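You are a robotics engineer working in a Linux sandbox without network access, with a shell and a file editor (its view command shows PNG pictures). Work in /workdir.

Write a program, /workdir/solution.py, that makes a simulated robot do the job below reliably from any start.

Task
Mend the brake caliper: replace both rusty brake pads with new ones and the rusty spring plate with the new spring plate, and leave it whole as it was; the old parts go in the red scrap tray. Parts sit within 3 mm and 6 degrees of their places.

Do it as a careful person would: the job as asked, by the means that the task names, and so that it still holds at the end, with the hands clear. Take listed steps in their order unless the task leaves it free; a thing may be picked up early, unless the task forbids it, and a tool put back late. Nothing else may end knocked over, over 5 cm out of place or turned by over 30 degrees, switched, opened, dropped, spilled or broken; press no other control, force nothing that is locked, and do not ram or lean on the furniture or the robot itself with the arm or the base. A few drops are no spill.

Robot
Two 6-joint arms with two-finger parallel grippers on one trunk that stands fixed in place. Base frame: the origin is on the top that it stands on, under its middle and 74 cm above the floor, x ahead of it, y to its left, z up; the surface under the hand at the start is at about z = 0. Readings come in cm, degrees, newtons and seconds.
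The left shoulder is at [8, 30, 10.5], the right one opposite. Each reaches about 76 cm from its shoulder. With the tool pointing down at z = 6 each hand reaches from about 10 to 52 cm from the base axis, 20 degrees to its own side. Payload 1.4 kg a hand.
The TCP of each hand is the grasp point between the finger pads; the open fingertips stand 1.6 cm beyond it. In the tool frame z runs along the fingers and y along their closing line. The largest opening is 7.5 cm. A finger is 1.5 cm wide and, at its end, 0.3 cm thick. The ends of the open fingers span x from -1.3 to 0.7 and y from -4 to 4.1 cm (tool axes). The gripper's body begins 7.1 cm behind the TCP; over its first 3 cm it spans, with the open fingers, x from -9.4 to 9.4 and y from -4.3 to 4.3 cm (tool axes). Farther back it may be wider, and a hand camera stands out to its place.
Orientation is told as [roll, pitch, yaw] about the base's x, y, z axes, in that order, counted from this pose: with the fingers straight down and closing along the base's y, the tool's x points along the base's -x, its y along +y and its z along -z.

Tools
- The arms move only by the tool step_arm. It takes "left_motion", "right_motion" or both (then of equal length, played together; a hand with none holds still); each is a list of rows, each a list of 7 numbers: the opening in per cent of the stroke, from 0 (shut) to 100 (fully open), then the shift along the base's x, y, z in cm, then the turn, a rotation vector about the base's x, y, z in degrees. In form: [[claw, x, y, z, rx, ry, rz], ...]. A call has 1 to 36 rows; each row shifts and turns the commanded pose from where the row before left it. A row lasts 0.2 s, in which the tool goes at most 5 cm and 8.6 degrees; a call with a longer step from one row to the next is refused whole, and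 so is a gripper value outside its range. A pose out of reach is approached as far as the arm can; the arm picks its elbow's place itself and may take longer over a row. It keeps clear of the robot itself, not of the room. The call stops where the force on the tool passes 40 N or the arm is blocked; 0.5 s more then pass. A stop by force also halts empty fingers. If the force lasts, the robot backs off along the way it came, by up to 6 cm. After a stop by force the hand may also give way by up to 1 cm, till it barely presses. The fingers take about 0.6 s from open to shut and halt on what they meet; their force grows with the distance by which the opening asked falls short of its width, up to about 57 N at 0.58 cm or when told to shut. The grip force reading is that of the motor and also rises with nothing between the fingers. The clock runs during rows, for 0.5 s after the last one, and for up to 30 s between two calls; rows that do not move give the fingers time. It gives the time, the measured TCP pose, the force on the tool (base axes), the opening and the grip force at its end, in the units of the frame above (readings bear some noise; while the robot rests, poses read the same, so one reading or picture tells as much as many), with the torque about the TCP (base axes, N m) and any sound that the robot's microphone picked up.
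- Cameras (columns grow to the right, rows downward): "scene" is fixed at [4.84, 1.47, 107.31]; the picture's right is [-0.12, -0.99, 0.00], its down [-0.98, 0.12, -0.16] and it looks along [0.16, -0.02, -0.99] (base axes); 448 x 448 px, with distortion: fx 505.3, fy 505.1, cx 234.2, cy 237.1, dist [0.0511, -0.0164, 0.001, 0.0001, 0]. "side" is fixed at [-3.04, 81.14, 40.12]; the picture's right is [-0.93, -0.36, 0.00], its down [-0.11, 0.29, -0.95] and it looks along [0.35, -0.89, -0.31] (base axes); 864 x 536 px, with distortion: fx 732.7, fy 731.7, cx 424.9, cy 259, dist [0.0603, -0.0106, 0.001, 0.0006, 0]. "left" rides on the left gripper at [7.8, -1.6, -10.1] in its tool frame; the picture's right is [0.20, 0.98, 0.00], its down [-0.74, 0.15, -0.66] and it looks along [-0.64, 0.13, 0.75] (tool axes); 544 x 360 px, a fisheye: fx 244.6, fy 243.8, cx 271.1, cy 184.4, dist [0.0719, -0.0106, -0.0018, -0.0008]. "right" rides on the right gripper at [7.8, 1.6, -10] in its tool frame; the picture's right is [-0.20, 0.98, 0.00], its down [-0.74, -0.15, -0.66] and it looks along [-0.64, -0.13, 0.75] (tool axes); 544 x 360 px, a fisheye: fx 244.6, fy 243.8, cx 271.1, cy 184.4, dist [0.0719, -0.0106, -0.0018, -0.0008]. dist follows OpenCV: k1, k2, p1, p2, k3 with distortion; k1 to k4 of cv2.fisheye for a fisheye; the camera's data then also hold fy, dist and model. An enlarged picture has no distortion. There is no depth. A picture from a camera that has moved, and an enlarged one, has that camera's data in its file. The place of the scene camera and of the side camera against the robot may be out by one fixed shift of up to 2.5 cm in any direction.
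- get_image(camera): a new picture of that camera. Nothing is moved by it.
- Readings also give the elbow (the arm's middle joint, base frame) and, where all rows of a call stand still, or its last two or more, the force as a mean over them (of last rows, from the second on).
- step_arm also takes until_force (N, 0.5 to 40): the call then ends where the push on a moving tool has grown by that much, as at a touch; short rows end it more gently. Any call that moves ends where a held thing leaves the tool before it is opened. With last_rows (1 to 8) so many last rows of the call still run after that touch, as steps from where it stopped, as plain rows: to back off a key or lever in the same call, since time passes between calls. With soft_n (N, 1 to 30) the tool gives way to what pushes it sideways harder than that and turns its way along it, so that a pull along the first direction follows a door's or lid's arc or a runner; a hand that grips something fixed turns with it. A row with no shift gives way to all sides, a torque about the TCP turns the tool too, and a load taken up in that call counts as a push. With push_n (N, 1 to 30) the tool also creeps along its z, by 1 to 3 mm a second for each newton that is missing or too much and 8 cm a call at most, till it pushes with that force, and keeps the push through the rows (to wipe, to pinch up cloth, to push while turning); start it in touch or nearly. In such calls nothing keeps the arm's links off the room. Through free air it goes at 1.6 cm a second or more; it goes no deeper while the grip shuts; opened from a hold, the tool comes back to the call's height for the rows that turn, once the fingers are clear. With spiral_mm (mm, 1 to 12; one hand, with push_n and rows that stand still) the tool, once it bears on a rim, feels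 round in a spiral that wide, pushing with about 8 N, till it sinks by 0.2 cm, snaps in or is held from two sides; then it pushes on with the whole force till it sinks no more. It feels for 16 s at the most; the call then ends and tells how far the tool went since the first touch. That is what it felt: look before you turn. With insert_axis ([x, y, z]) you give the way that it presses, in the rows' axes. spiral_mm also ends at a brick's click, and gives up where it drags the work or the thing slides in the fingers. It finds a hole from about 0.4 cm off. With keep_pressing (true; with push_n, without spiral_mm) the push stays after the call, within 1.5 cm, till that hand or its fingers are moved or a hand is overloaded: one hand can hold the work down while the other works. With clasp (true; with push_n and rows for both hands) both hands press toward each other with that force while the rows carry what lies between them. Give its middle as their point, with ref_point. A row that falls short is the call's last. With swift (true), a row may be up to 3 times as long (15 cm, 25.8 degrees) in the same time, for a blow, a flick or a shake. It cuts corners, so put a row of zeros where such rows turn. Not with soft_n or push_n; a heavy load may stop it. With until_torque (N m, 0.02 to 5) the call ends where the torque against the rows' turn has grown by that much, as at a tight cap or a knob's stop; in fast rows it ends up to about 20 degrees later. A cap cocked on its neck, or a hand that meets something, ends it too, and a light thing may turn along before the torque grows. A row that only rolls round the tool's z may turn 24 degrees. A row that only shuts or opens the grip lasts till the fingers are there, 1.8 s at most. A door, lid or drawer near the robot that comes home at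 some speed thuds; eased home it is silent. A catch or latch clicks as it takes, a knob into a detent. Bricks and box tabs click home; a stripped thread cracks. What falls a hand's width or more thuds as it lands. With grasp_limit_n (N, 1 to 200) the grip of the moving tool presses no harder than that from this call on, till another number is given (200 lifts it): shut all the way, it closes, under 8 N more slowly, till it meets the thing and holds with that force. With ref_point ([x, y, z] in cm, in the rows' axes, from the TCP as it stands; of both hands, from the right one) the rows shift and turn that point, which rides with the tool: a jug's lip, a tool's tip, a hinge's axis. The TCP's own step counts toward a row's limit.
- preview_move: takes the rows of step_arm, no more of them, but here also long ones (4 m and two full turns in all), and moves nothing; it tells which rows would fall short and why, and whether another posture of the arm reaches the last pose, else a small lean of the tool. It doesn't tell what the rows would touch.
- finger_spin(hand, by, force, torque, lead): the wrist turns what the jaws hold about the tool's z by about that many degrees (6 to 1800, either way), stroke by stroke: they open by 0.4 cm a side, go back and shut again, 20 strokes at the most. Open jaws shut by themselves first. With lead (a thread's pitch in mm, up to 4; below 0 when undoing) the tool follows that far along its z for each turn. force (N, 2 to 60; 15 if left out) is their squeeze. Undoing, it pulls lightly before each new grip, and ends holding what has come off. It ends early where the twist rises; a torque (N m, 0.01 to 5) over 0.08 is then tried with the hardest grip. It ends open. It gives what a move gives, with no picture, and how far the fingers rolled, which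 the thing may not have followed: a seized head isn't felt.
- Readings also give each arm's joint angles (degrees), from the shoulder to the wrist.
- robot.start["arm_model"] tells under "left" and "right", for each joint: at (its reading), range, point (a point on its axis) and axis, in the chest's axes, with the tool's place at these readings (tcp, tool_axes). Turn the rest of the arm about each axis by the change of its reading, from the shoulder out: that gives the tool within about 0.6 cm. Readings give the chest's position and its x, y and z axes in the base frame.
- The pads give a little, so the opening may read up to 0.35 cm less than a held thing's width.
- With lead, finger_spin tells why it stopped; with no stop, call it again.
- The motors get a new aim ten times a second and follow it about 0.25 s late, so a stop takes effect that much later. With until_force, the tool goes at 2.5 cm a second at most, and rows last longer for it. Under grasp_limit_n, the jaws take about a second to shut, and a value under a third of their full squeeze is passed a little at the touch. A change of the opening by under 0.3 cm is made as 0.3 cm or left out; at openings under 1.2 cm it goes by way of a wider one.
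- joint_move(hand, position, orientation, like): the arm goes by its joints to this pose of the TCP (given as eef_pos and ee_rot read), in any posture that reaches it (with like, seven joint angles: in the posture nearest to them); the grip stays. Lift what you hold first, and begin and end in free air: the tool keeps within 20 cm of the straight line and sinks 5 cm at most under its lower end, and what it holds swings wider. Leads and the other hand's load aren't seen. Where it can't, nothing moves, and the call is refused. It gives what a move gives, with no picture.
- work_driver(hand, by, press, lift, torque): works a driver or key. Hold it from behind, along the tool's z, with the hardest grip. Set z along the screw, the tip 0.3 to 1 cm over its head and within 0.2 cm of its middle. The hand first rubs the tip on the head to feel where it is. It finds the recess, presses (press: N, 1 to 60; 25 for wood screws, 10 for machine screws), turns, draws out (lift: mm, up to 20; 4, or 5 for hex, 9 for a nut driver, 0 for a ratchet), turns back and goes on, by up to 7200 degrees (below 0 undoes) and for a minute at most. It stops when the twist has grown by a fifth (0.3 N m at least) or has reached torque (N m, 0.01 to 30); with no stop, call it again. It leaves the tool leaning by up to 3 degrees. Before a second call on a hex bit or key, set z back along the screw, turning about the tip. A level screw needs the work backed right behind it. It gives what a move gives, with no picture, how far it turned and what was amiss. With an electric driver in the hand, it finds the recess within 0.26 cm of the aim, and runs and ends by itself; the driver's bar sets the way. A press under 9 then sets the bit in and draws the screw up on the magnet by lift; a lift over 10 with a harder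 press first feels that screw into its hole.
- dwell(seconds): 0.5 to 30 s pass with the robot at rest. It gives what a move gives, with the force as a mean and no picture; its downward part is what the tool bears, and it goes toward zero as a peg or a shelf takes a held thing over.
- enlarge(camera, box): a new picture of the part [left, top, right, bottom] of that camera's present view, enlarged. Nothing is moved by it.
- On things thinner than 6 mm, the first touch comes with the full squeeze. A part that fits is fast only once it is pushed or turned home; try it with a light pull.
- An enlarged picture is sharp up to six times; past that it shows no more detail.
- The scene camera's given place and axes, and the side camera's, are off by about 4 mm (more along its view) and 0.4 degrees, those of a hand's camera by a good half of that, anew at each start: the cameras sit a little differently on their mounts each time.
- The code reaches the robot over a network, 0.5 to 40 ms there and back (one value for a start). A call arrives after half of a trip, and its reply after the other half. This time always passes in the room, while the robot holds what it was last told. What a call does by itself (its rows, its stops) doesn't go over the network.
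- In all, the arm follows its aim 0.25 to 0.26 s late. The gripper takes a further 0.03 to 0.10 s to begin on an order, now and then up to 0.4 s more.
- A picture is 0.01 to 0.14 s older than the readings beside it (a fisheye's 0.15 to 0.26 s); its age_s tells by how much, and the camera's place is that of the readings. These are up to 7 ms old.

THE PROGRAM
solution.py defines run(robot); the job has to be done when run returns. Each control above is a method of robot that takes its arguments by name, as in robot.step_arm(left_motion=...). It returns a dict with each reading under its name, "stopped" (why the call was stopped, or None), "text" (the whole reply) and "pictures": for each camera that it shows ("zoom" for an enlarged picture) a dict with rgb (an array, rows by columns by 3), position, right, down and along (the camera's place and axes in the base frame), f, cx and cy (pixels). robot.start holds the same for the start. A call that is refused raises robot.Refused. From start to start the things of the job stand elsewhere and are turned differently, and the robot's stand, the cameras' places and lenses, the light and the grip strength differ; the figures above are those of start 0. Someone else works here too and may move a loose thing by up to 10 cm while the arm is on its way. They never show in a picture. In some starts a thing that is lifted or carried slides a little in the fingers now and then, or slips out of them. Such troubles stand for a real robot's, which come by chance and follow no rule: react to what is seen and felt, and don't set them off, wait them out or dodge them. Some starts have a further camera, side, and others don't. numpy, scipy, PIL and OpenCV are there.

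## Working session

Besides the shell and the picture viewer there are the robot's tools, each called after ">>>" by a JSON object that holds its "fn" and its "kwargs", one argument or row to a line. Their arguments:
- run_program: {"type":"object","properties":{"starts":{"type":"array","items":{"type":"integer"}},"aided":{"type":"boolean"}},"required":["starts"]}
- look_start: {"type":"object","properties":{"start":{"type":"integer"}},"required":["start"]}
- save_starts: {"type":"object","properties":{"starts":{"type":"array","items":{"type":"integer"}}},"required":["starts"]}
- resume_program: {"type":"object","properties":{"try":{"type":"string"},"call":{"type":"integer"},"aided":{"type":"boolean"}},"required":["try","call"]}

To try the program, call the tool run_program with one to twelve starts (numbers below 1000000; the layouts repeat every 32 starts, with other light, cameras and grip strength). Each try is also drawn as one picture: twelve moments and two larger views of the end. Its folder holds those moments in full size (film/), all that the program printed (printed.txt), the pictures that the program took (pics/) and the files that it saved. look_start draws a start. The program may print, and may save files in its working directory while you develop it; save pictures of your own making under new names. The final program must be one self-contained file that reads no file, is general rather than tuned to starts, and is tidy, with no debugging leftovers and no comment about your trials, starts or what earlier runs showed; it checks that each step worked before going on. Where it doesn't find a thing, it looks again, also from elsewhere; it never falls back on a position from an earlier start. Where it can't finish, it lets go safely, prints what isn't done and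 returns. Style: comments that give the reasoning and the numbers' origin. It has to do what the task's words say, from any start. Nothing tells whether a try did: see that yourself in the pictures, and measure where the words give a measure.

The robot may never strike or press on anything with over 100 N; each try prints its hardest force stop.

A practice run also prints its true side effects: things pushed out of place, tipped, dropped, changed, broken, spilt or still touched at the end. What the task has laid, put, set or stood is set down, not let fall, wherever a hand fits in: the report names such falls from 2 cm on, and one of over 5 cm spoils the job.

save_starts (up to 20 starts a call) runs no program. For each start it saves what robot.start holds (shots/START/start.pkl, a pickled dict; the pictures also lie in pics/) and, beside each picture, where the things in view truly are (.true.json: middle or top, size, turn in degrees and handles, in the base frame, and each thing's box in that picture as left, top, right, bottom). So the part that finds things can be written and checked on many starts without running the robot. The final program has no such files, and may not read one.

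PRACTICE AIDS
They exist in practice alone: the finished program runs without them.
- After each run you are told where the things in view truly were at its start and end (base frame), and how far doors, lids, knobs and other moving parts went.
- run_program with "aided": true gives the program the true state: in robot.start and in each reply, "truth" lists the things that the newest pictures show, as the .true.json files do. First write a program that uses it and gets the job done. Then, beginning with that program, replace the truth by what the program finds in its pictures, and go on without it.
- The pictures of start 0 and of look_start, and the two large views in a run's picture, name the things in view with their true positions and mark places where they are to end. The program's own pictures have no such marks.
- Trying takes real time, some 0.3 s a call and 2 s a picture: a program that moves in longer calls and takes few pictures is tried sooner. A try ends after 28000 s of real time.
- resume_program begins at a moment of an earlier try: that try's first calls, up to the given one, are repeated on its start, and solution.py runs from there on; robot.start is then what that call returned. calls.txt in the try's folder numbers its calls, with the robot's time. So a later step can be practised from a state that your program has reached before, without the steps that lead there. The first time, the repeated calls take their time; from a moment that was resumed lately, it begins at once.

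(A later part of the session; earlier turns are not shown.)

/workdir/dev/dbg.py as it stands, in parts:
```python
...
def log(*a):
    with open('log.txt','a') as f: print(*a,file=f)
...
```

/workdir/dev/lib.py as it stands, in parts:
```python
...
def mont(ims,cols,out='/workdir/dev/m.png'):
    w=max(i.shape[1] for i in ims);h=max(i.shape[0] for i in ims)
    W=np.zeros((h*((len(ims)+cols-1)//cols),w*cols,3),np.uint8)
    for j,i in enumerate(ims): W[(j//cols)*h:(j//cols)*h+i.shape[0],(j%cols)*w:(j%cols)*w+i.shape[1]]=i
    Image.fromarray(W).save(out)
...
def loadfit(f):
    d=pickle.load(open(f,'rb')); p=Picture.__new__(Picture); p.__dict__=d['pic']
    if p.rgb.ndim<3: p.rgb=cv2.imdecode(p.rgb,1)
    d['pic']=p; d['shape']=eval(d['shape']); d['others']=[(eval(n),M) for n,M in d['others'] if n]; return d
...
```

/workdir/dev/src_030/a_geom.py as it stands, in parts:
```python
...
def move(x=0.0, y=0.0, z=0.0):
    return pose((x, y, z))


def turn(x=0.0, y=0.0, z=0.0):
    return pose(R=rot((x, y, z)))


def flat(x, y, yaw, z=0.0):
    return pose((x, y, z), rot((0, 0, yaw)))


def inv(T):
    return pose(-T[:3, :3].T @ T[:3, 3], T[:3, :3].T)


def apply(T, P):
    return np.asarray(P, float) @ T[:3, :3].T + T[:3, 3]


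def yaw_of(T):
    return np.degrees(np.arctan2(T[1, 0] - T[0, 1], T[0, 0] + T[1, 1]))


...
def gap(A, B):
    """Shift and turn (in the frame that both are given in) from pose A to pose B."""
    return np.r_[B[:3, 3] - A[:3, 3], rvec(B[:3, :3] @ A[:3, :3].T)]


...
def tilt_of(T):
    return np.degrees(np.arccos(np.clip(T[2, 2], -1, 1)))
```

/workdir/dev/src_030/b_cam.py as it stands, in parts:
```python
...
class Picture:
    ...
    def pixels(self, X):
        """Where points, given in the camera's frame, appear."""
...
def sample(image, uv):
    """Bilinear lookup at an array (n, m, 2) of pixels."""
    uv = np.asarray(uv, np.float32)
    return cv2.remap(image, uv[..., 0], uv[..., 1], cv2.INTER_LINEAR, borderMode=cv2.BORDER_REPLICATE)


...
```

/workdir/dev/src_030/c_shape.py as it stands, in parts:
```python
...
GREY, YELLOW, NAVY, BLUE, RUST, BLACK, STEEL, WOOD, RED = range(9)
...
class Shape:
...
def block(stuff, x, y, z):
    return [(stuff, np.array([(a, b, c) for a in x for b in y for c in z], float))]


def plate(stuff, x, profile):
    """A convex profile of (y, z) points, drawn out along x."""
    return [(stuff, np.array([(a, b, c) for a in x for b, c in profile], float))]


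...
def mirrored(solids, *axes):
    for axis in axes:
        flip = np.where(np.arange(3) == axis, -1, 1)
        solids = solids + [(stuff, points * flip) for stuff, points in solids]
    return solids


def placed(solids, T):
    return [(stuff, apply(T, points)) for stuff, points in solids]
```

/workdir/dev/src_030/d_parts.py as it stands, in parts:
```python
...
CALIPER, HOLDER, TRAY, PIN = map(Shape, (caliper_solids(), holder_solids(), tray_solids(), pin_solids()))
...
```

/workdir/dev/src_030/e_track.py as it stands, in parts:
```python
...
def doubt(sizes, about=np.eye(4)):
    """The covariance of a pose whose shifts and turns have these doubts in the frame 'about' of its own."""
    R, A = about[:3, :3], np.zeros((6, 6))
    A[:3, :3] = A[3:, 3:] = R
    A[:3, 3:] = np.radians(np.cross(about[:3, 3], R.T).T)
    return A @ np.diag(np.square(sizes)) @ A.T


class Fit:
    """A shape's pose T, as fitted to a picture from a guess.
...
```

View /workdir/dev/m.png

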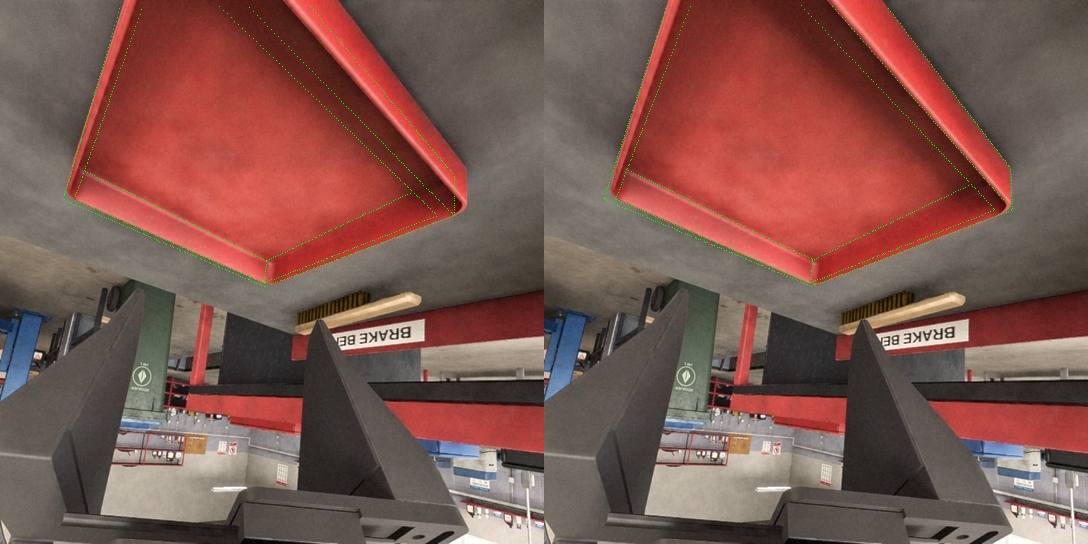

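```bash
cd /workdir; cat > dev/t29.py <<'E'
exec(open('/workdir/dev/lib.py').read())
import re
def tray(r,w=0.8,top=3.5,c=0.0):
    a=np.radians(np.arange(0,181,22.5))
    def wall(y):  # outer y
        prof=[(y,0),(y-w,0)]+[(y-r+r*np.cos(t),top-r+r*np.sin(t)) for t in a[:5]]+[(y-w+r+r*np.cos(t),top-r+r*np.sin(t)) for t in a[4:]]
        return prof
    s=block(RED,(-10.2,10.2),(-11.2,11.2),(0,.4))+mirrored(plate(RED,(-11+c,11-c),wall(12)),1)+placed(mirrored(plate(RED,(-12+c,12-c),wall(11)),1),turn(z=90))
    return Shape(s)
files=[]
for R in sorted(glob.glob('/workdir/runs/030_*')+glob.glob('/workdir/runs/026_*')):
    for l in open(R+'/log.txt'):
        m=re.match(r'\s+(f\d+_TRAY) (SWEEP hand|sight) .*',l)
        if m and (m[2]=='sight' or int(re.search(r'\] [\d.]+ (\d+)',l)[1])>780) and ('183' not in R or int(m[1][1:4])<50): files.append((R+'/'+m[1]+'.pkl',m[2]))
D=[(loadfit(f),k) for f,k in files[::2]]
if __name__=='__main__':
  for name,S in [('old',TRAY),('r.4',tray(.399)),('r.4c.3',tray(.399,c=.3)),('r.3w.6',tray(.299,.6,c=.2)),('r.2',tray(.2,c=.1)),('r.25w.5',tray(.249,.5,c=.1))]:
    out=[]
    for d,k in D:
        T=flat(*d['T'][:2,3],yaw_of(d['T']))
        f=Fit(d['pic'],S,T,d['others'],0.6,doubt([1,1,.3,.6,.6,6])); out.append((k=='sight',f.score,f.T[2,3],tilt_of(f.T)))
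    o=np.array(out); print(name,'sweep',o[o[:,0]==0].mean(0)[1:],o[o[:,0]==0][:,1].min().round(2),'sight',o[o[:,0]==1].mean(0)[1:],o[o[:,0]==1][:,1].min().round(2),len(o))
E
time python3 dev/t29.py
```

```text
old sweep [0.44 0.18 0.89] 0.32 sight [0.52 0.09 0.47] 0.18 41
r.4 sweep [0.54 0.31 0.62] 0.41 sight [0.59 0.2  0.36] 0.29 41
r.4c.3 sweep [0.58 0.34 0.51] 0.43 sight [0.61 0.21 0.33] 0.29 41
r.3w.6 sweep [0.55 0.29 0.41] 0.4 sight [0.6  0.17 0.33] 0.32 41
r.2 sweep [0.56 0.22 0.64] 0.37 sight [0.61 0.13 0.33] 0.32 41
r.25w.5 sweep [0.54 0.22 0.54] 0.42 sight [0.52 0.16 0.32] 0.18 41
real	0m9.433s
user	0m10.303s
sys	0m0.476s
```

```bash
cd /workdir; cat > dev/t30.py <<'E'
__name__='x'
exec(open('/workdir/dev/t29.py').read())
def tray(r,w=0.8,top=3.5,c=0.3,rb=0):
    a=np.radians(np.arange(0,91,22.5))
    def wall(y):
        return [(y-w,0)]+[(y-r+r*np.cos(t),top-r+r*np.sin(t)) for t in a]+[(y-w+r-r*np.cos(t),top-r+r*np.sin(t)) for t in a]+([(y-rb+rb*np.cos(t),rb-rb*np.sin(t)) for t in a] if rb else [(y,0)])
    return Shape(block(RED,(-10.2,10.2),(-11.2,11.2),(0,.4))+mirrored(plate(RED,(-11+c,11-c),wall(12)),1)+placed(mirrored(plate(RED,(-12+c,12-c),wall(11)),1),turn(z=90)))
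for a in [(.3,.8,3.5,.3,0),(.3,.8,3.5,.3,.3),(.399,.8,3.5,.3,.399),(.3,.7,3.5,.3,.3),(.3,.8,3.7,.3,0),(.3,.8,3.7,.3,.3),(.3,.8,3.5,.5,.3),(.2,.8,3.5,.2,.2)]:
    out=[];S=tray(*a)
    for d,k in D:
        T=flat(*d['T'][:2,3],yaw_of(d['T']))
        f=Fit(d['pic'],S,T,d['others'],0.6,doubt([1,1,.3,.6,.6,6])); out.append((k=='sight',f.score,f.T[2,3],tilt_of(f.T)))
    o=np.array(out); print(a,'sweep',o[o[:,0]==0].mean(0)[1:],o[o[:,0]==0][:,1].min().round(2),'sight',o[o[:,0]==1].mean(0)[1:],o[o[:,0]==1][:,1].min().round(2),len(o))
E
time python3 dev/t30.py
```

```text
(0.3, 0.8, 3.5, 0.3, 0) sweep [0.56 0.3  0.55] 0.4 sight [0.62 0.17 0.32] 0.33 41
(0.3, 0.8, 3.5, 0.3, 0.3) sweep [0.56 0.3  0.64] 0.4 sight [0.61 0.18 0.35] 0.29 41
(0.399, 0.8, 3.5, 0.3, 0.399) sweep [0.56 0.37 0.61] 0.42 sight [0.6  0.22 0.38] 0.29 41
(0.3, 0.7, 3.5, 0.3, 0.3) sweep [0.55 0.29 0.57] 0.39 sight [0.61 0.18 0.38] 0.31 41
(0.3, 0.8, 3.7, 0.3, 0) sweep [0.58 0.07 0.51] 0.31 sight [0.58 0.   0.19] 0.28 41
(0.3, 0.8, 3.7, 0.3, 0.3) sweep [0.6  0.08 0.46] 0.3 sight [ 0.59 -0.01  0.21] 0.28 41
(0.3, 0.8, 3.5, 0.5, 0.3) sweep [0.57 0.31 0.64] 0.39 sight [0.62 0.18 0.34] 0.32 41
(0.2, 0.8, 3.5, 0.2, 0.2) sweep [0.57 0.24 0.62] 0.38 sight [0.61 0.12 0.33] 0.33 41
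real	0m11.773s
user	0m12.709s
sys	0m0.452s
```

```bash
cd /workdir/runs/030_start185 && n=$(grep -n "===== fit_spring" log.txt | head -1 | cut -d: -f1); sed -n "$n,+75p" log.txt | cut -c1-200; ls *.pkl | grep -v "^f\|^L"
```

```text
===== fit_spring new spring plate #319 660s
===== pick new spring plate  #319 660s
  hold wanted 1.6 tip [0.  0.  1.9] dir [ 0.31  0.   -0.95] world dir [-0.31 -0.02 -0.95] x [ 0.95  0.07 -0.31] 0s
    reaches   travel T [-45.07   3.88   7.71] e [-0.3   0.31 -0.15] [-0.1  0.6  0. ] f [ 5. -6. -2.] w 2.77  #320
  f067_NEW_SPRING sight 0.48 727 [ 0.13 -0.    0.1  -0.44 -0.1  -0.09]
    settle    glide  T [-44.71   3.53   6.01] e [ 0.13  0.06 -0.05] [-0.4 -0.1  0.1] f [-4.  8.  0.] w 2.77  #323
    settle    glide  T [-44.89   3.67   6.02] e [-0.05  0.21 -0.03] [ 0.2  0.  -0.1] f [-4.  7.  2.] w 2.77  #324
    settle    glide  T [-44.82   3.52   6.05] e [ 0.02  0.05 -0.01] [ 0.1 -0.  -0.1] f [-4.  8.  1.] w 2.77  #325
    close_on  push   T [-44.74   3.44   4.84] e [ 0.09 -0.06  0.08] [-0.1 -0.1 -0. ] f [ 0. -1.  2.] w 2.77  #326
    close_on  push   T [-44.81   3.49   3.57] e [0.03 0.02 0.11] [ 0.  -0.1  0. ] f [ 1. -0.  3.] w 2.77  #327
    pick      lift   H [-45.2    3.36   0.75] e [ 0.11  0.14 -0.04] [-0.1 -0.1 -0.2] f [-2.  1. -3.] w 1.53  #329
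    pick      lift   H [-45.13   3.25   1.53] e [ 0.17  0.05 -0.01] [-0.2 -0.1 -0.1] f [-1.  0. -3.] w 1.53  #330
    pick      lift   H [-45.18   3.2    2.32] e [ 0.13 -0.01  0.02] [-0.1 -0.  -0.1] f [-1.  2. -4.] w 1.53  #331
    pick      lift   H [-45.15   3.14   2.86] e [ 0.16 -0.06 -0.18] [-0.2 -0.1 -0.1] f [-1.  2. -3.] w 1.53  #332
  f068_NEW_SPRING sight_held 0.45 760 [ 0.03  0.01 -0.03  0.16  0.23 -0.18]
  grip change [-0.03 -0.    0.04 -0.07  0.36  0.23]
TROUBLE no free way was found @persist,g,fit_spring,go #334
===== withdraw #334 686s
    withdraw  glide  H [-45.09   2.96   2.83] e [ 0.04 -0.07 -0.02] [ 0.   0.2 -0.1] f [-5.  8.  1.] w 1.53  #335
===== fit_spring new spring plate #335 693s
  f069_NEW_SPRING sight_held 0.46 758 [-0.   -0.    0.01  0.03 -0.22 -0.05]
  grip change [ 0.01 -0.   -0.01 -0.02 -0.22  0.05]
TROUBLE no free way was found @persist,g,fit_spring,go #337
===== withdraw #337 701s
    withdraw  glide  H [-45.06   2.96   2.84] e [ 0.   -0.01  0.03] [ 0.   0.1 -0. ] f [ 2. -3. -3.] w 1.53  #338
===== fit_spring new spring plate #338 708s
  f070_NEW_SPRING sight_held 0.46 757 [-0.    0.   -0.   -0.01  0.03 -0.01]
  grip change [-0.    0.    0.    0.02  0.11  0.01]
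TROUBLE no free way was found @persist,g,fit_spring,go #340
===== withdraw #340 716s
    withdraw  glide  H [-45.12   3.02   3.  ] e [-0.05  0.05  0.19] [ 0.2  0.3 -0.1] f [ 4. -4. -2.] w 1.53  #341
  f071_NEW_SPRING sight_held 0.47 757 [ 0.   -0.   -0.   -0.01 -0.1   0.  ]
  grip change [-0.   -0.    0.    0.01 -0.03 -0.01]
===== lay_down  #343 726s
    reaches   travel H [  4.16 -15.78   3.12] e [-0.28  0.01  0.06] [-0.3 -0.3 -0.5] f [-0.  1.  3.] w 1.52  #345
  f072_NEW_SPRING sight_held 0.50 756 [ 0.02 -0.02 -0.32 -0.25 -0.59  0.15]
  f073_NEW_SPRING sight_held 0.50 757 [-0.38 -0.02 -0.34 -0.29  7.35  0.13]
  grip change [ 0.1  -0.01  0.31  0.21 -0.65 -0.21]
    settle    glide  H [  3.97 -15.91   1.19] e [-0.42 -0.14 -0.05] [-0.1  0.5  0.1] f [-2.  1.  3.] w 1.52  #348
    settle    glide  H [  4.39 -15.67   1.22] e [-0.02  0.1  -0.03] [-0.   0.3  0.2] f [-5. -1. -2.] w 1.52  #349
    set_down  push   H [  4.17 -15.84   0.58] e [-0.23 -0.08 -0.06] [-0.   0.3  0.1] f [2. 3. 2.] w 1.52  #350
    set_down  push   H [  4.21 -15.81   0.06] e [-0.2  -0.04  0.01] [0.  0.1 0.2] f [-1. -0.  2.] w 1.52  #351
    let_go    glide  T [  3.77 -16.14   8.82] e [-0.04 -0.07 -0.04] [ 0.2 -0.4 -0.1] f [ 1.  1. -3.] w 3.02  #353
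  f074_NEW_SPRING sight 0.61 639 [-0.3   0.06 -0.08 -0.11  0.02  0.23]
===== fit_spring new spring plate #355 755s
===== pick new spring plate  #355 755s
  hold wanted 1.6 tip [0.  0.  1.9] dir [ 0.31  0.   -0.95] world dir [ 0.3  -0.08 -0.95] x [-0.92  0.23 -0.31] 0s
    reaches   travel T [  3.53 -16.22   7.73] e [-0.17 -0.12 -0.11] [-0.3  0.1  0.1] f [1. 0. 2.] w 2.72  #356
  f075_NEW_SPRING sight 0.58 755 [ 0.04 -0.07 -0.02 -0.15  0.05 -0.12]
    settle    glide  T [  3.55 -16.14   6.04] e [-0.22 -0.01  0.11] [-0.2  0.5  0. ] f [-0.  0.  2.] w 2.72  #359
    settle    glide  T [  3.72 -15.93   5.98] e [-0.05  0.19  0.05] [0.1 0.1 0.2] f [-1. -1.  2.] w 2.72  #360
    settle    glide  T [  3.8  -16.04   5.98] e [0.03 0.08 0.05] [-0.   0.   0.1] f [2. 3. 2.] w 2.72  #361
    close_on  push   T [  3.66 -16.09   4.55] e [-0.13 -0.01 -0.1 ] [-0.3  0.4  0.2] f [-0. -0.  2.] w 2.72  #362
    close_on  push   T [  3.73 -16.17   3.3 ] e [-0.04 -0.04 -0.03] [-0.3  0.4 -0.1] f [ 0. -0.  2.] w 2.72  #363
    pick      lift   H [  4.51 -15.88   0.65] e [ 0.26  0.04 -0.  ] [ 0.2 -0.3 -0.2] f [ 0.  1. -4.] w 1.54  #365
    pick      lift   H [  4.48 -15.96   1.4 ] e [ 0.24 -0.03 -0.01] [ 0.1 -0.2 -0.3] f [ 1.  1. -4.] w 1.54  #366
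    pick      lift   H [  4.44 -15.97   2.22] e [ 0.2  -0.04  0.06] [ 0.2 -0.2 -0.4] f [ 0. -0. -3.] w 1.54  #367
    pick      lift   H [  4.36 -15.89   2.93] e [0.12 0.03 0.02] [ 0.2 -0.2 -0. ] f [ 1. -1. -3.] w 1.54  #368
  f076_NEW_SPRING sight_held 0.51 783 [-0.03 -0.   -0.02  0.02  0.22 -0.12]
  grip change [ 0.03 -0.    0.01  0.01  0.15  0.12]
    reaches   travel H [ 0.53  0.03 12.8 ] e [ 0.19  0.06 -0.19] [-0.4  0.1 -0.5] f [2. 6. 2.] w 1.54  #371
  f077_CALIPER sight_caliper 0.53 595 [ 0.12 -0.02 -0.   -0.11 -0.21 -0.2 ]
  f078_NEW_SPRING sight_held 0.49 765 [ 0.04 -0.03 -0.02 -0.14  0.27  0.09]
  f079_NEW_SPRING sight_held 0.49 769 [-0.3  -0.03 -0.   -0.16  8.19  0.1 ]
  grip change [-0.05 -0.03  0.04  0.11  0.19 -0.14]
    settle    glide  H [ 0.43  0.03 12.49] e [ 0.09  0.04 -0.11] [ 0.   0.1 -0.1] f [2. 5. 3.] w 1.54  #375
    settle    glide  H [ 0.28  0.08 12.56] e [-0.06  0.08 -0.03] [-0.1  0.2  0.2] f [ 2. -0. -2.] w 1.54  #376
    settle    glide  H [ 0.32 -0.06 12.6 ] e [-0.02 -0.05  0.  ] [-0.1  0.   0. ] f [2. 6. 2.] w 1.54  #377
    g         fit_sp H [ 0.42 -0.05 12.08] e [ 0.08 -0.03 -0.02] [-0.1  0.  -0.1] f [1. 4. 2.] w 1.54  #378
    g         fit_sp H [ 0.37  0.05 11.65] e [0.02 0.05 0.1 ] [0. 0. 0.] f [2. 5. 3.] w 1.54  #379
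    g         fit_sp H [-0.05  0.06 11.52] e [-0.05  0.07 -0.03] [-0.1  0.1  0.1] f [ 1. -2. -2.] w 1.54  #380
    g         fit_sp H [-0.21  0.   11.58] e [0.12 0.02 0.02] [-0.2 -0.3 -0.1] f [3. 6. 1.] w 1.54  #381
    g         fit_sp H [-0.17 -0.04 11.19] e [ 0.15 -0.03  0.13] [-0.1 -0.5 -0.2] f [2. 5. 3.] w 1.54  #382
    g         fit_sp H [-0.05  0.02 10.72] e [0.24 0.02 0.17] [ 0.1 -0.2 -0.2] f [0. 4. 2.] w 1.54  #383
    g         fit_sp H [ 0.26 -0.01 10.15] e [ 0.32 -0.01  0.14] [ 0.1 -0.6 -0.3] f [-3. -5. -4.] w 1.54  #384
    g         fit_sp H [ 0.33 -0.07  9.48] e [ 0.33 -0.07  0.08] [-0.  -0.1 -0.2] f [-2. -5. -3.] w 1.54  #385
state_069.pkl
state_108.pkl
state_144.pkl
state_174.pkl
state_205.pkl
state_236.pkl
state_278.pkl
state_319.pkl
state_393.pkl
state_446.pkl
```

```bash
cd /workdir/runs/030_start167 && n=$(grep -n "===== fit_pin" log.txt | head -1 | cut -d: -f1); sed -n "$n,+130p" log.txt | cut -c1-170 | grep -v "thread_pi push\|bear"
```

```text
===== fit_pin pin #342 712s
===== pick pin  #342 712s
  hold wanted 1.26 tip [ 1.46  0.   -0.5 ] dir [ 0.12  0.   -0.99] world dir [ 0.05 -0.16 -0.99] x [-0.31  0.93 -0.17] 0s
    reaches   travel T [  7.87 -15.     6.22] e [-0.03 -0.04 -0.11] [0.1 0.4 0.2] f [4. 1. 1.] w 2.85  #343
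  f068_PIN sight 0.65 319 [-0.    0.04  0.05  0.02  0.03  0.16]
    settle    glide  T [  7.76 -14.94   4.55] e [-0.13 -0.02  0.07] [0.  0.2 0.3] f [ 0. -1.  2.] w 2.85  #346
    settle    glide  T [  7.93 -14.94   4.5 ] e [ 0.04 -0.02  0.02] [ 0.1 -0.1 -0.1] f [-4. -2. -0.] w 2.85  #347
    close_on  push   T [  7.74 -14.95   3.26] e [-0.16 -0.02  0.07] [-0.   0.1  0.1] f [-0. -0.  3.] w 2.85  #348
    close_on  push   T [  7.73 -14.94   1.89] e [-0.16 -0.02  0.01] [-0.1  0.2  0. ] f [-0.  0.  2.] w 2.85  #349
    pick      lift   H [  6.75 -15.31   1.46] e [ 0.02 -0.01 -0.01] [ 0.  -0.1 -0. ] f [-1. -1. -3.] w 1.13  #351
    pick      lift   H [  6.74 -15.31   2.18] e [ 0.   -0.01 -0.05] [-0.   0.1  0.1] f [-0. -0. -4.] w 1.13  #352
    pick      lift   H [  6.83 -15.32   2.93] e [ 0.1  -0.02 -0.05] [-0.   0.1  0. ] f [-1. -0. -3.] w 1.13  #353
    pick      lift   H [  6.73 -15.3    3.65] e [-0.01  0.01 -0.09] [-0.   0.2  0.1] f [ 0. -1. -4.] w 1.13  #354
  f069_PIN sight_held 0.64 336 [ 0.02  0.02 -0.09  0.    0.39 -0.06]
  grip change [-0.01  0.02  0.1   0.01  0.39  0.06]
    reaches   travel H [ 6.91 -4.68 13.46] e [-0.09 -0.01  0.05] [-0.3  0.2 -0.1] f [-7. -4. -4.] w 1.13  #357
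  f070_CALIPER sight_caliper 0.56 609 [ 0.03 -0.03 -0.06 -0.14 -0.19  0.13]
    thread_pi glide  H [14.52 -4.31 11.4 ] e [ 0.01  0.01 -0.02] [-0.1 -0.3 -0. ] f [-10.  -4.  -4.] w 1.13  #360
  f071_PIN sight_held 0.57 332 [ 0.22  0.05 -0.25  0.   -0.58 -0.19]
  grip change [-0.19  0.04  0.27  0.02 -0.58  0.19]
    thread_pi glide  H [13.98 -3.78  8.34] e [-0.02  0.03 -0.14] [-0.3  0.3 -0.1] f [10.  5.  1.] w 1.13  #363
    settle    glide  H [13.29 -3.82  8.41] e [ 0.1  -0.01 -0.08] [-0.2  0.2  0. ] f [9. 3. 2.] w 1.13  #364
    settle    glide  H [13.32 -3.84  8.45] e [ 0.12 -0.04 -0.03] [ 0.  -0.2 -0.1] f [9. 4. 2.] w 1.13  #365
    settle    glide  H [13.29 -3.83  8.54] e [ 0.08 -0.03  0.06] [-0.1 -0.1 -0.1] f [6. 2. 1.] w 1.13  #366
    fit_pin   push   H [10.4  -3.75  8.45] e [ 0.19  0.04 -0.03] [ 0.3 -0.3 -0.2] f [8. 4. 2.] w 1.13  #372
    fit_pin   push   H [ 9.59 -3.69  8.49] e [0.07 0.11 0.01] [ 0.2 -0.3 -0. ] f [7. 4. 1.] w 1.13  #373
    fit_pin   push   H [ 9.2  -3.69  8.52] e [0.35 0.1  0.06] [ 0.2 -1.1 -0. ] f [7. 1. 0.] w 1.13  #374
    fit_pin   push   H [ 8.98 -3.68  8.55] e [0.8  0.11 0.1 ] [ 0.5 -1.9 -0.1] f [10.  1.  2.] w 1.13  #375
    fit_pin   push   H [ 8.82 -3.67  8.47] e [1.3  0.11 0.04] [ 0.6 -3.1 -0.4] f [12.  1.  2.] w 1.13  #376
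   >> heard: snap
    let_go    glide  T [ 5.77 -4.76 14.49] e [0.05 0.05 0.03] [ 0.3 -0.3  0. ] f [-7. -2. -2.] w 3.04  #394
  f072_PIN sight_lodged 0.68 123 [-0.03 -0.03 -0.01  0.    0.06 -0.17]
===== fit_pin pin #396 789s
===== pick pin  #396 789s
  hold wanted 1.26 tip [ 1.46  0.   -0.5 ] dir [ 0.12  0.   -0.99] world dir [ 0.16  0.06 -0.99] x [-0.92 -0.35 -0.17] 0s
    reaches   travel T [-37.26  11.23   6.49] e [-0.01 -0.11  0.04] [ 0.1 -0.1 -0.1] f [ 1. -1.  2.] w 3.04  #397
  f073_PIN sight 0.72 319 [-0.06 -0.12  0.09  0.02  0.04 -0.07]
    settle    glide  T [-37.07  11.12   4.68] e [ 0.04 -0.2   0.04] [-0.1 -0.1 -0.1] f [-1. -1.  3.] w 3.04  #400
    settle    glide  T [-37.2   11.53   4.64] e [-0.09  0.21  0.  ] [ 0.5  0.2 -0.1] f [ 2. -7. -2.] w 3.04  #401
    settle    glide  T [-37.09  11.32   4.7 ] e [ 0.02 -0.01  0.06] [-0.1  0.  -0.1] f [-1. -1. -1.] w 3.04  #402
    close_on  push   T [-37.07  11.11   3.42] e [ 0.03 -0.21  0.06] [-0.5 -0.2 -0. ] f [-0. -0.  2.] w 3.04  #403
    close_on  push   T [-37.07  11.17   2.09] e [ 0.04 -0.15  0.06] [-0.4 -0.1  0. ] f [-0.  0.  2.] w 3.04  #404
    pick      lift   H [-36.77  10.1    1.54] e [-0.04 -0.08 -0.09] [0.1 0.  0.1] f [-1.  1. -4.] w 1.13  #406
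    pick      lift   H [-36.69  10.14   2.28] e [ 0.05 -0.04 -0.1 ] [ 0.1  0.  -0.1] f [-1.  0. -4.] w 1.13  #407
    pick      lift   H [-36.79  10.23   3.13] e [-0.06  0.05  0.  ] [-0.1  0.1 -0. ] f [ 1. -1. -2.] w 1.13  #408
    pick      lift   H [-36.67  10.17   3.8 ] e [ 0.06  0.   -0.09] [-0.2 -0.  -0.1] f [ 0.  1. -4.] w 1.13  #409
  f074_PIN sight_held 0.65 335 [-0.06 -0.01 -0.04  0.    1.51  0.12]
  grip change [ 0.07 -0.01  0.07 -0.02  1.51 -0.12]
    reaches   travel H [ 7.05  2.03 13.04] e [ 0.06 -0.06 -0.15] [-0.   0.3  0.2] f [-1. -1. -3.] w 1.13  #412
  f075_CALIPER sight_caliper 0.54 601 [ 0.02  0.07  0.02  0.14 -0.12  0.08]
    thread_pi glide  H [14.53  2.77 11.43] e [ 0.03 -0.01  0.13] [-0.   0.1 -0.1] f [-10.  -3.  -4.] w 1.13  #415
  f076_PIN sight_held 0.55 337 [-0.06 -0.01  0.05  0.    1.96  0.12]
  f077_PIN sight_held 0.58 340 [-0.03 -0.01 -0.16 -0.02 -5.84  0.15]
  f078_PIN sight_held 0.59 339 [  0.02  -0.02  -0.36  -0.03 -13.53   0.18]
  grip change [ 0.06 -0.01 -0.   -0.05  2.47 -0.17]
    thread_pi glide  H [13.69  3.7   8.33] e [-0.29 -0.09 -0.16] [-0.3  0.7  0.3] f [10.  4.  2.] w 1.13  #418
    settle    glide  H [13.21  3.79  8.36] e [ 0.01 -0.01 -0.12] [-0.1  0.  -0.1] f [10.  6.  2.] w 1.13  #419
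    settle    glide  H [13.39  3.87  8.57] e [0.18 0.07 0.09] [ 0.1 -0.3 -0. ] f [-5. -1. -3.] w 1.13  #420
    settle    glide  H [13.17  3.69  8.35] e [-0.02 -0.11 -0.13] [-0.2  0.1 -0.1] f [9. 5. 1.] w 1.13  #421
    settle    glide  H [13.32  3.8   8.55] e [ 0.12 -0.    0.07] [ 0.1 -0.1 -0.1] f [ 1.  1. -1.] w 1.13  #422
    settle    glide  H [13.06  3.76  8.37] e [-0.14 -0.04 -0.11] [-0.   0.1 -0. ] f [9. 5. 2.] w 1.13  #423
    settle    glide  H [13.36  3.78  8.99] e [0.15 0.09 0.2 ] [ 0.4 -0.6 -0. ] f [-8. -4. -4.] w 1.13  #428
    settle    glide  H [13.06  3.68  8.92] e [-0.13  0.    0.11] [0.  0.1 0.1] f [-6. -4. -2.] w 1.13  #429
    settle    glide  H [13.18  3.82  8.9 ] e [-0.02  0.14  0.09] [ 0.1 -0.   0.1] f [-8. -5. -3.] w 1.13  #430
    settle    glide  H [13.22  3.74  8.91] e [0.02 0.06 0.1 ] [ 0.2 -0.   0. ] f [3. 2. 3.] w 1.13  #431
    settle    glide  H [13.06  3.62  8.61] e [-0.13 -0.06 -0.21] [-0.1  0.5  0.1] f [-0. -0. -1.] w 1.13  #432
    settle    glide  H [13.24  3.89  8.26] e [ 0.04 -0.03  0.12] [ 0.1 -0.4 -0.1] f [-9. -5. -3.] w 1.13  #437
    settle    glide  H [13.39  4.12  8.63] e [0.18 0.03 0.05] [ 0.2 -0.5  0.1] f [-9. -5. -2.] w 1.13  #442
    settle    glide  H [13.09  4.08  8.74] e [-0.1   0.01  0.15] [-0.1  0.2  0.3] f [-9. -5. -4.] w 1.13  #443
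    settle    glide  H [13.17  4.    8.57] e [-0.03 -0.08 -0.02] [-0.1  0.2  0.1] f [4. 3. 1.] w 1.13  #444
    settle    glide  H [13.2   4.1   8.55] e [-0.    0.01 -0.03] [0.1 0.2 0. ] f [-3. -2. -2.] w 1.13  #445
    settle    glide  H [13.33  3.44  8.32] e [ 0.12 -0.09 -0.04] [-0.  -0.5 -0.4] f [-9. -5. -2.] w 1.13  #450
    settle    glide  H [13.21  3.51  8.38] e [ 0.01 -0.    0.  ] [-0.1  0.2  0. ] f [-8. -4. -3.] w 1.13  #451
    settle    glide  H [13.14  3.45  9.13] e [-0.06 -0.11  0.  ] [-0.2 -0.1 -0.2] f [-9. -5. -4.] w 1.13  #456
    settle    glide  H [13.23  3.57  9.18] e [0.03 0.   0.04] [ 0.2  0.  -0.1] f [-10.  -5.  -4.] w 1.13  #457
    settle    glide  H [13.14  4.07  7.84] e [-0.06  0.03  0.02] [-0.  -0.1 -0.1] f [-9. -4. -3.] w 1.13  #462
    thread_pi glide  H [14.07  3.84  8.41] e [ 0.06  0.04 -0.06] [-0.  -0.5 -0.1] f [-8. -4. -4.] w 1.13  #467
TROUBLE a pin did not find its hole @persist,g,fit_pin,thread_pin #467
===== withdraw #467 882s
    withdraw  glide  H [13.99  3.93  8.52] e [-0.07  0.1   0.1 ] [0.1 0.1 0.4] f [-9. -5. -3.] w 1.13  #468
===== fit_pin pin #468 884s
  f079_PIN sight_held 0.58 346 [-0.01  0.    0.02 -0.   -0.1   0.09]
```

```bash
cd /workdir; cat > dev/t31.py <<'E'
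exec(open('/workdir/dev/lib.py').read())
import re
runs=sys.argv[1:]
for R in runs:
    seqs=[];cur=None;last=None
    for l in open(R+'/log.txt'):
        if l.startswith('===== pick pin'): cur=[]; seqs.append(cur)
        if l.startswith('===== lay_down') : cur=None
        if 'did not find' in l and cur is not None: cur.append(None)
        m=re.match(r'\s+(f\d+_PIN) sight_held',l)
        if m and cur is not None and last!='sh': cur.append(m[1])
        last='sh' if m else None
    for s in seqs:
        if not s: continue
        out=[];pinch=move(z=1.);grip=None
        for n in s:
            if n is None: out.append('MISS'); continue
            d=loadfit(f'{R}/{n}.pkl'); T=d['tool']
            if grip is None:
                g0=grip=inv(T)@d['guess']; spread=doubt([.15,.05,.15,.3,.5,.3],inv(grip)@pinch); add=0
            else: add=doubt([.3,.003,.3,.02,5,.02],inv(grip)@pinch)
            fits=[]
            for a in (0,8,-8,16,-16):
                guess=T@pinch@turn(y=a)@inv(pinch)@grip
                fits.append(Fit(d['pic'],PIN,guess,d['others'],.6 if fits else .25,spread+add))
                if fits[0].score>.55 or np.isscalar(add): break
            f=max(fits,key=lambda f:f.score); grip=inv(T)@f.T; spread=f.spread
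            c=gap(np.eye(4),inv(pinch)@grip@inv(g0)@pinch); tip=apply(grip,(-8.5,0,0))-apply(g0,(-8.5,0,0))
            old=apply(inv(T)@d['T'],(-8.5,0,0))-apply(g0,(-8.5,0,0))
            out.append('%.2f sw%5.1f z%5.2f tip%5.2f (old%5.2f)'%(f.score,c[4],c[2],tip[2],old[2]))
        print(R[5:],' | '.join(out))
E
time python3 dev/t31.py runs/030_* runs/026_*
```

```text
030_start167 0.64 sw  0.0 z 0.07 tip 0.07 (old 0.03) | 0.47 sw  1.2 z 0.28 tip 0.07 (old 0.40)
030_start167 0.61 sw  0.3 z 0.03 tip-0.01 (old-0.19) | 0.54 sw  2.8 z 0.19 tip-0.29 (old-0.53) | MISS | 0.56 sw  2.9 z 0.19 tip-0.31 (old-0.61) | 0.54 sw  4.0 z 0.28 tip-0.40 (old-0.91) | MISS | 0.58 sw  4.8 z 0.25 tip-0.57 (old-1.13) | 0.56 sw  4.8 z 0.23 tip-0.59 (old-1.26) | MISS | 0.60 sw  4.8 z 0.19 tip-0.64 (old-1.22)
030_start167 0.62 sw  0.2 z 0.04 tip-0.00 (old-0.22) | 0.59 sw  2.8 z 0.23 tip-0.25 (old-0.41)
030_start171 0.63 sw  0.3 z-0.07 tip-0.12 (old-0.35) | 0.55 sw  3.0 z-0.01 tip-0.53 (old-0.69)
030_start171 0.65 sw  0.2 z 0.12 tip 0.09 (old-0.01) | 0.56 sw  1.3 z 0.26 tip 0.04 (old-0.02)
030_start173 0.58 sw  0.0 z 0.04 tip 0.03 (old 0.04) | 0.64 sw -2.3 z 0.10 tip 0.50 (old 0.42)
030_start173 0.71 sw -0.1 z 0.06 tip 0.07 (old 0.14) | 0.64 sw -1.7 z 0.09 tip 0.37 (old 0.49)
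030_start176 0.61 sw -0.0 z 0.10 tip 0.10 (old 0.26) | 0.67 sw -1.3 z 0.17 tip 0.40 (old 0.38)
030_start176 0.65 sw  0.0 z 0.04 tip 0.04 (old 0.14) | 0.70 sw -0.4 z 0.17 tip 0.25 (old 0.22)
030_start178 0.69 sw  0.2 z-0.09 tip-0.12 (old-0.27) | 0.63 sw  1.6 z-0.17 tip-0.45 (old-0.44)
030_start178 0.50 sw  0.3 z-0.11 tip-0.16 (old-0.38) | 0.57 sw  2.5 z-0.04 tip-0.45 (old-0.52)
030_start179 0.55 sw  0.3 z 0.03 tip-0.02 (old-0.65) | 0.64 sw  2.1 z 0.03 tip-0.34 (old-0.78)
030_start179 0.69 sw  0.2 z 0.05 tip 0.02 (old-0.13) | 0.53 sw  2.9 z 0.08 tip-0.41 (old-0.78)
030_start181 0.52 sw  0.2 z-0.04 tip-0.08 (old-0.31) | 0.66 sw  3.6 z-0.06 tip-0.68 (old-0.65)
030_start181 0.66 sw  0.2 z-0.01 tip-0.05 (old-0.20) | 0.54 sw  3.8 z-0.07 tip-0.72 (old-0.83) | MISS | 0.56 sw  4.3 z-0.14 tip-0.88 (old-0.96) | 0.65 sw  4.4 z-0.09 tip-0.85 (old-0.71)
030_start185 0.56 sw -0.0 z 0.07 tip 0.08 (old 0.14) | 0.52 sw  2.3 z 0.21 tip-0.18 (old-0.13)
030_start185 0.66 sw  0.2 z 0.07 tip 0.04 (old-0.18) | 0.47 sw -0.8 z 0.03 tip 0.17 (old-0.20)
030_start186 0.49 sw  0.4 z-0.10 tip-0.16 (old-0.43) | 0.57 sw  4.4 z-0.10 tip-0.85 (old-1.01) | MISS | 0.59 sw  4.6 z-0.11 tip-0.89 (old-0.96) | 0.55 sw  4.6 z-0.12 tip-0.89 (old-1.05) | MISS | 0.52 sw  7.2 z-0.08 tip-1.30 (old-1.55) | 0.55 sw  7.6 z-0.09 tip-1.37 (old-1.67) | MISS | 0.52 sw  9.5 z-0.10 tip-1.71 (old-2.07)
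030_start186 0.46 sw  0.1 z 0.01 tip-0.01 (old-0.13) | 0.56 sw  3.6 z 0.01 tip-0.61 (old-0.22)
030_start186 0.67 sw  0.3 z-0.04 tip-0.09 (old-0.31) | 0.58 sw  3.5 z 0.02 tip-0.58 (old-0.62)
030_start189 0.46 sw  0.1 z 0.08 tip 0.06 (old 0.10) | 0.59 sw  3.5 z 0.15 tip-0.43 (old-0.32)
030_start189 0.49 sw  0.0 z-0.03 tip-0.03 (old-0.27)
030_start189 0.48 sw  0.3 z-0.04 tip-0.09 (old-0.40) | 0.54 sw  2.9 z 0.07 tip-0.42 (old-0.46)
030_start191 0.51 sw  0.2 z-0.01 tip-0.05 (old-0.19) | 0.48 sw  4.5 z 0.11 tip-0.66 (old-1.05) | 0.40 sw  3.0 z 0.12 tip-0.39 (old-1.21) | 0.51 sw  3.5 z 0.15 tip-0.45 (old-1.30) | MISS | 0.53 sw  5.0 z 0.08 tip-0.79 (old-1.52) | 0.50 sw  5.0 z 0.03 tip-0.82 (old-1.57) | MISS | 0.54 sw  6.6 z 0.01 tip-1.12 (old-1.76)
030_start191 0.46 sw -0.1 z 0.07 tip 0.09 (old 1.08) | 0.56 sw  4.6 z 0.23 tip-0.59 (old 0.75)
030_start191 0.62 sw  0.4 z 0.00 tip-0.06 (old-0.37) | 0.57 sw  3.8 z 0.21 tip-0.42 (old-0.69)
real	0m10.633s
user	0m10.167s
sys	0m1.018s
```

```bash
cd /workdir; grep -n "PIN sight\|pick pin\|TROUBLE\|lay_down\|fit_pin pin" runs/030_start186/log.txt | tail -42 | cut -c1-120; cat > dev/t32.py <<'E'
exec(open('/workdir/dev/lib.py').read())
R=sys.argv[1]; ims=[]
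# rectify every picture to the plane y-x of the tool at the first pin pose
first=None
for n in sys.argv[2:]:
    d=loadfit(f'{R}/f{n}_PIN.pkl'); T=d['tool']; pic=d['pic']
    if first is None: first=inv(pic.T)@d['guess']; 
    u,v=np.meshgrid(np.linspace(3,-9.5,1500),np.linspace(-1,1,240))
    X=apply(first,np.stack([u,v,0*u],-1)); uv=pic.pixels(X)
    im=sample(pic.rgb,uv).copy(); im[120,::6]=(0,255,0); im[::4,int(11.5*120)]=(0,255,0); im[::4,360]=(0,255,0)
    cv2.putText(im,n,(4,20),0,.7,(255,0,255),2); ims.append(im)
mont(ims,1)
E
```

```text
118:  f039_PIN sight_held 0.51 336 [-0.09  0.   -0.31 -0.01 -9.71  0.23]
120:===== lay_down  #133 461s
122:  f040_PIN sight_held 0.64 345 [-0.02 -0.02  0.01 -0.01 -0.52  0.12]
129:  f041_PIN sight 0.55 304 [ 0.11  0.08  0.08 -0.01 -0.1  -0.04]
322:===== fit_pin pin #350 792s
323:===== pick pin  #350 792s
326:  f072_PIN sight 0.61 318 [ 0.01 -0.35  0.06 -0.01 -0.11 -0.18]
335:  f073_PIN sight_held 0.57 333 [-0.1  -0.03  0.13 -0.    1.99  0.16]
340:  f075_PIN sight_held 0.54 355 [-0.12  0.    0.12  0.01  2.96 -0.02]
341:  f076_PIN sight_held 0.56 352 [-0.13 -0.   -0.09 -0.01 -4.69  0.01]
380:TROUBLE a pin did not find its hole @persist,g,fit_pin,thread_pin #408
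383:===== fit_pin pin #409 874s
384:  f077_PIN sight_held 0.59 344 [ 0.03  0.01 -0.02 -0.   -0.52 -0.09]
389:  f079_PIN sight_held 0.57 350 [-0.01 -0.01  0.03  0.    0.4   0.06]
431:TROUBLE a pin did not find its hole @persist,g,fit_pin,thread_pin #457
434:===== fit_pin pin #458 942s
435:  f080_PIN sight_held 0.55 352 [-0.   -0.02  0.09  0.01  2.89  0.03]
436:  f081_PIN sight_held 0.56 352 [-0.   -0.02 -0.13 -0.01 -4.78  0.06]
441:  f083_PIN sight_held 0.53 355 [-0.05 -0.    0.04  0.    0.11  0.01]
442:  f084_PIN sight_held 0.54 356 [-0.06 -0.01 -0.18 -0.03 -7.54  0.05]
476:TROUBLE a pin did not find its hole @persist,g,fit_pin,thread_pin #498
479:  f085_PIN sight_held 0.51 355 [-0.04 -0.01  0.08  0.01  1.76 -0.03]
480:  f086_PIN sight_held 0.52 354 [-0.08 -0.01 -0.13 -0.03 -5.89  0.05]
482:===== lay_down  #501 1002s
484:  f087_PIN sight_held 0.63 360 [ 0.05  0.    0.01 -0.01 -1.1   0.06]
490:  f088_PIN sight 0.56 311 [ 0.4   0.18  0.11  0.03 -0.07 -0.48]
491:===== fit_pin pin #512 1022s
492:===== pick pin  #512 1022s
495:  f089_PIN sight 0.67 315 [-0.06 -0.02  0.09  0.03 -0.03  0.  ]
503:  f090_PIN sight_held 0.47 337 [-0.08 -0.01  0.03 -0.    0.64  0.17]
504:  f091_PIN sight_held 0.51 335 [ 0.03  0.02  0.09 -0.01  7.37 -0.07]
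505:  f092_PIN sight_held 0.55 335 [ 0.08  0.03  0.24 -0.02 14.48 -0.18]
510:  f094_PIN sight_held 0.53 331 [-0.02  0.    0.05 -0.01  3.7   0.1 ]
511:  f095_PIN sight_held 0.54 331 [-0.02 -0.   -0.13  0.01 -4.03  0.14]
512:  f096_PIN sight_held 0.55 334 [  0.03  -0.    -0.32   0.04 -11.68   0.18]
553:  f097_PIN sight_lodged 0.52 105 [-0.04 -0.04 -0.02 -0.    0.07 -0.17]
554:===== fit_pin pin #573 1108s
555:===== pick pin  #573 1108s
558:  f098_PIN sight 0.54 314 [-0.19 -0.27  0.07 -0.01 -0.09 -0.33]
569:  f099_PIN sight_held 0.71 336 [-0.08 -0.02  0.06 -0.    1.65 -0.02]
574:  f101_PIN sight_held 0.57 335 [-0.03  0.02  0.03 -0.    1.93 -0.01]
638:  f102_PIN sight_lodged 0.53 123 [-0.02 -0.03 -0.02  0.    0.3  -0.57]
```

```bash
cd /workdir; python3 dev/t32.py runs/030_start186 073 075 077 079 080 083 085 087; sed -n 322,365p runs/030_start186/log.txt | cut -c1-150
```

```text
===== fit_pin pin #350 792s
===== pick pin  #350 792s
  hold wanted 1.26 tip [ 1.46  0.   -0.5 ] dir [ 0.12  0.   -0.99] world dir [ 0.1   0.14 -0.99] x [-0.58 -0.8  -0.17] 0s
    reaches   travel T [-47.01  -7.88   6.4 ] e [-0.04 -0.1   0.05] [0.2 0.4 0. ] f [ 0. -1.  3.] w 2.85  #351
  f072_PIN sight 0.61 318 [ 0.01 -0.35  0.06 -0.01 -0.11 -0.18]
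    settle    glide  T [-46.69  -7.65   4.47] e [ 0.07 -0.15 -0.05] [ 0.1 -0.2  0.1] f [-0. -1.  2.] w 2.85  #354
    settle    glide  T [-46.81  -7.41   4.47] e [-0.05  0.08 -0.04] [ 0.2  0.1 -0.1] f [ 3. -4. -0.] w 2.85  #355
    close_on  push   T [-46.58  -7.55   3.22] e [ 0.21 -0.1   0.02] [-0.4 -0.5 -0. ] f [ 0. -2.  4.] w 2.85  #356
    close_on  push   T [-46.58  -7.64   1.93] e [ 0.19 -0.14  0.01] [-0.3 -0.5  0.1] f [ 1. -0.  3.] w 2.85  #357
    pick      lift   H [-45.83  -8.21   1.53] e [-0.01  0.03  0.02] [0. 0. 0.] f [-0.  1. -4.] w 1.14  #359
    pick      lift   H [-45.71  -8.28   2.25] e [ 0.1  -0.03 -0.02] [-0.3 -0.3  0. ] f [-1.  1. -4.] w 1.14  #360
    pick      lift   H [-45.79  -8.28   2.99] e [ 0.01 -0.04 -0.03] [-0.2 -0.3  0.1] f [ 1.  1. -4.] w 1.14  #361
    pick      lift   H [-45.7   -8.27   3.72] e [ 0.11 -0.02 -0.05] [-0.3 -0.3 -0.1] f [-1. -0. -3.] w 1.14  #362
  f073_PIN sight_held 0.57 333 [-0.1  -0.03  0.13 -0.    1.99  0.16]
  grip change [ 0.09 -0.02 -0.1  -0.02  1.99 -0.16]
    reaches   travel H [ 7.02 -4.73 13.32] e [ 0.03 -0.07 -0.09] [ 0.   0.4 -0.2] f [7. 3. 3.] w 1.14  #366
  f074_CALIPER sight_caliper 0.49 615 [ 0.08 -0.04  0.    0.01 -0.37  0.06]
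    thread_pi glide  H [14.23 -4.51 11.29] e [-0.25 -0.18 -0.16] [-0.4  0.9  0.1] f [ 3.  2. -0.] w 1.14  #369
  f075_PIN sight_held 0.54 355 [-0.12  0.    0.12  0.01  2.96 -0.02]
  f076_PIN sight_held 0.56 352 [-0.13 -0.   -0.09 -0.01 -4.69  0.01]
  grip change [ 0.12 -0.   -0.06 -0.    3.31 -0.01]
    thread_pi glide  H [13.86 -3.97  8.46] e [-0.13 -0.16 -0.03] [-0.4  0.6  0.2] f [9. 3. 1.] w 1.14  #372
    settle    glide  H [13.34 -3.75  8.51] e [0.14 0.04 0.03] [ 0.1 -0.2 -0.2] f [8. 3. 1.] w 1.14  #373
    settle    glide  H [13.31 -3.73  8.49] e [0.1  0.06 0.02] [ 0.2 -0.3 -0.3] f [10.  4.  1.] w 1.14  #374
    settle    glide  H [13.25 -3.79  8.5 ] e [0.05 0.01 0.02] [ 0.1 -0.1  0.1] f [-5. -2. -4.] w 1.14  #375
    thread_pi push   H [12.66 -3.77  8.5 ] e [0.06 0.03 0.02] [-0.1  0.   0.1] f [9. 3. 1.] w 1.14  #376
    thread_pi push   H [12.17 -3.73  8.52] e [0.17 0.07 0.04] [ 0.  -0.3  0. ] f [9. 2. 2.] w 1.14  #377
    thread_pi push   H [12.09 -3.61  8.57] e [0.67 0.18 0.12] [ 0.3 -1.4 -0. ] f [9. 2. 1.] w 1.14  #378
    settle    glide  H [13.29 -3.92  8.94] e [ 0.08 -0.05  0.13] [-0.  -0.4  0.1] f [-9. -3. -4.] w 1.14  #379
    settle    glide  H [13.22 -3.87  8.88] e [ 0.02 -0.    0.06] [ 0.  -0.   0.1] f [-3. -1. -0.] w 1.14  #380
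    thread_pi push   H [12.59 -3.86  8.76] e [-0.01 -0.   -0.07] [-0.   0.2  0. ] f [9. 2. 2.] w 1.14  #381
    thread_pi push   H [12.17 -3.81  8.75] e [ 0.17  0.04 -0.07] [ 0.1 -0.1 -0.1] f [9. 4. 2.] w 1.14  #382
    thread_pi push   H [12.1  -3.7   8.79] e [ 0.68  0.15 -0.01] [ 0.2 -1.2 -0.1] f [10.  4.  1.] w 1.14  #383
    settle    glide  H [13.34 -3.72  8.19] e [0.14 0.01 0.06] [ 0.1 -0.1 -0.2] f [-8. -3. -3.] w 1.14  #384
    settle    glide  H [13.26 -3.65  8.21] e [0.06 0.08 0.08] [ 0.1 -0.  -0.1] f [-8. -5. -4.] w 1.14  #385
    settle    glide  H [13.16 -3.81  8.05] e [-0.03 -0.07 -0.09] [-0.1  0.2 -0. ] f [6. 3. 2.] w 1.14  #386
    thread_pi push   H [12.64 -3.71  8.02] e [ 0.04  0.03 -0.12] [-0.1  0.2  0.1] f [8. 3. 2.] w 1.14  #387
    thread_pi push   H [12.16 -3.58  8.  ] e [ 0.16  0.16 -0.13] [-0.1 -0.1 -0. ] f [10.  3.  2.] w 1.14  #388
    thread_pi push   H [12.07 -3.51  8.03] e [ 0.65  0.22 -0.07] [ 0.4 -1.3  0.1] f [8. 3. 3.] w 1.14  #389
    settle    glide  H [13.26 -3.44  8.57] e [0.06 0.07 0.05] [-0.1 -0.3  0.3] f [-3. -2. -1.] w 1.14  #390
    thread_pi push   H [12.57 -3.61  8.41] e [-0.03 -0.1  -0.13] [-0.2 -0.   0. ] f [9. 2. 2.] w 1.14  #391
    thread_pi push   H [12.15 -3.56  8.45] e [ 0.15 -0.06 -0.07] [ 0.1 -0.3 -0.1] f [10.  4.  2.] w 1.14  #392
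    thread_pi push   H [12.09 -3.43  8.48] e [ 0.66  0.06 -0.02] [ 0.2 -1.5 -0.1] f [10.  3.  3.] w 1.14  #393
    settle    glide  H [13.24 -4.1   8.52] e [ 0.04 -0.01  0.09] [ 0.2 -0.2 -0.2] f [-9. -2. -3.] w 1.14  #394
```

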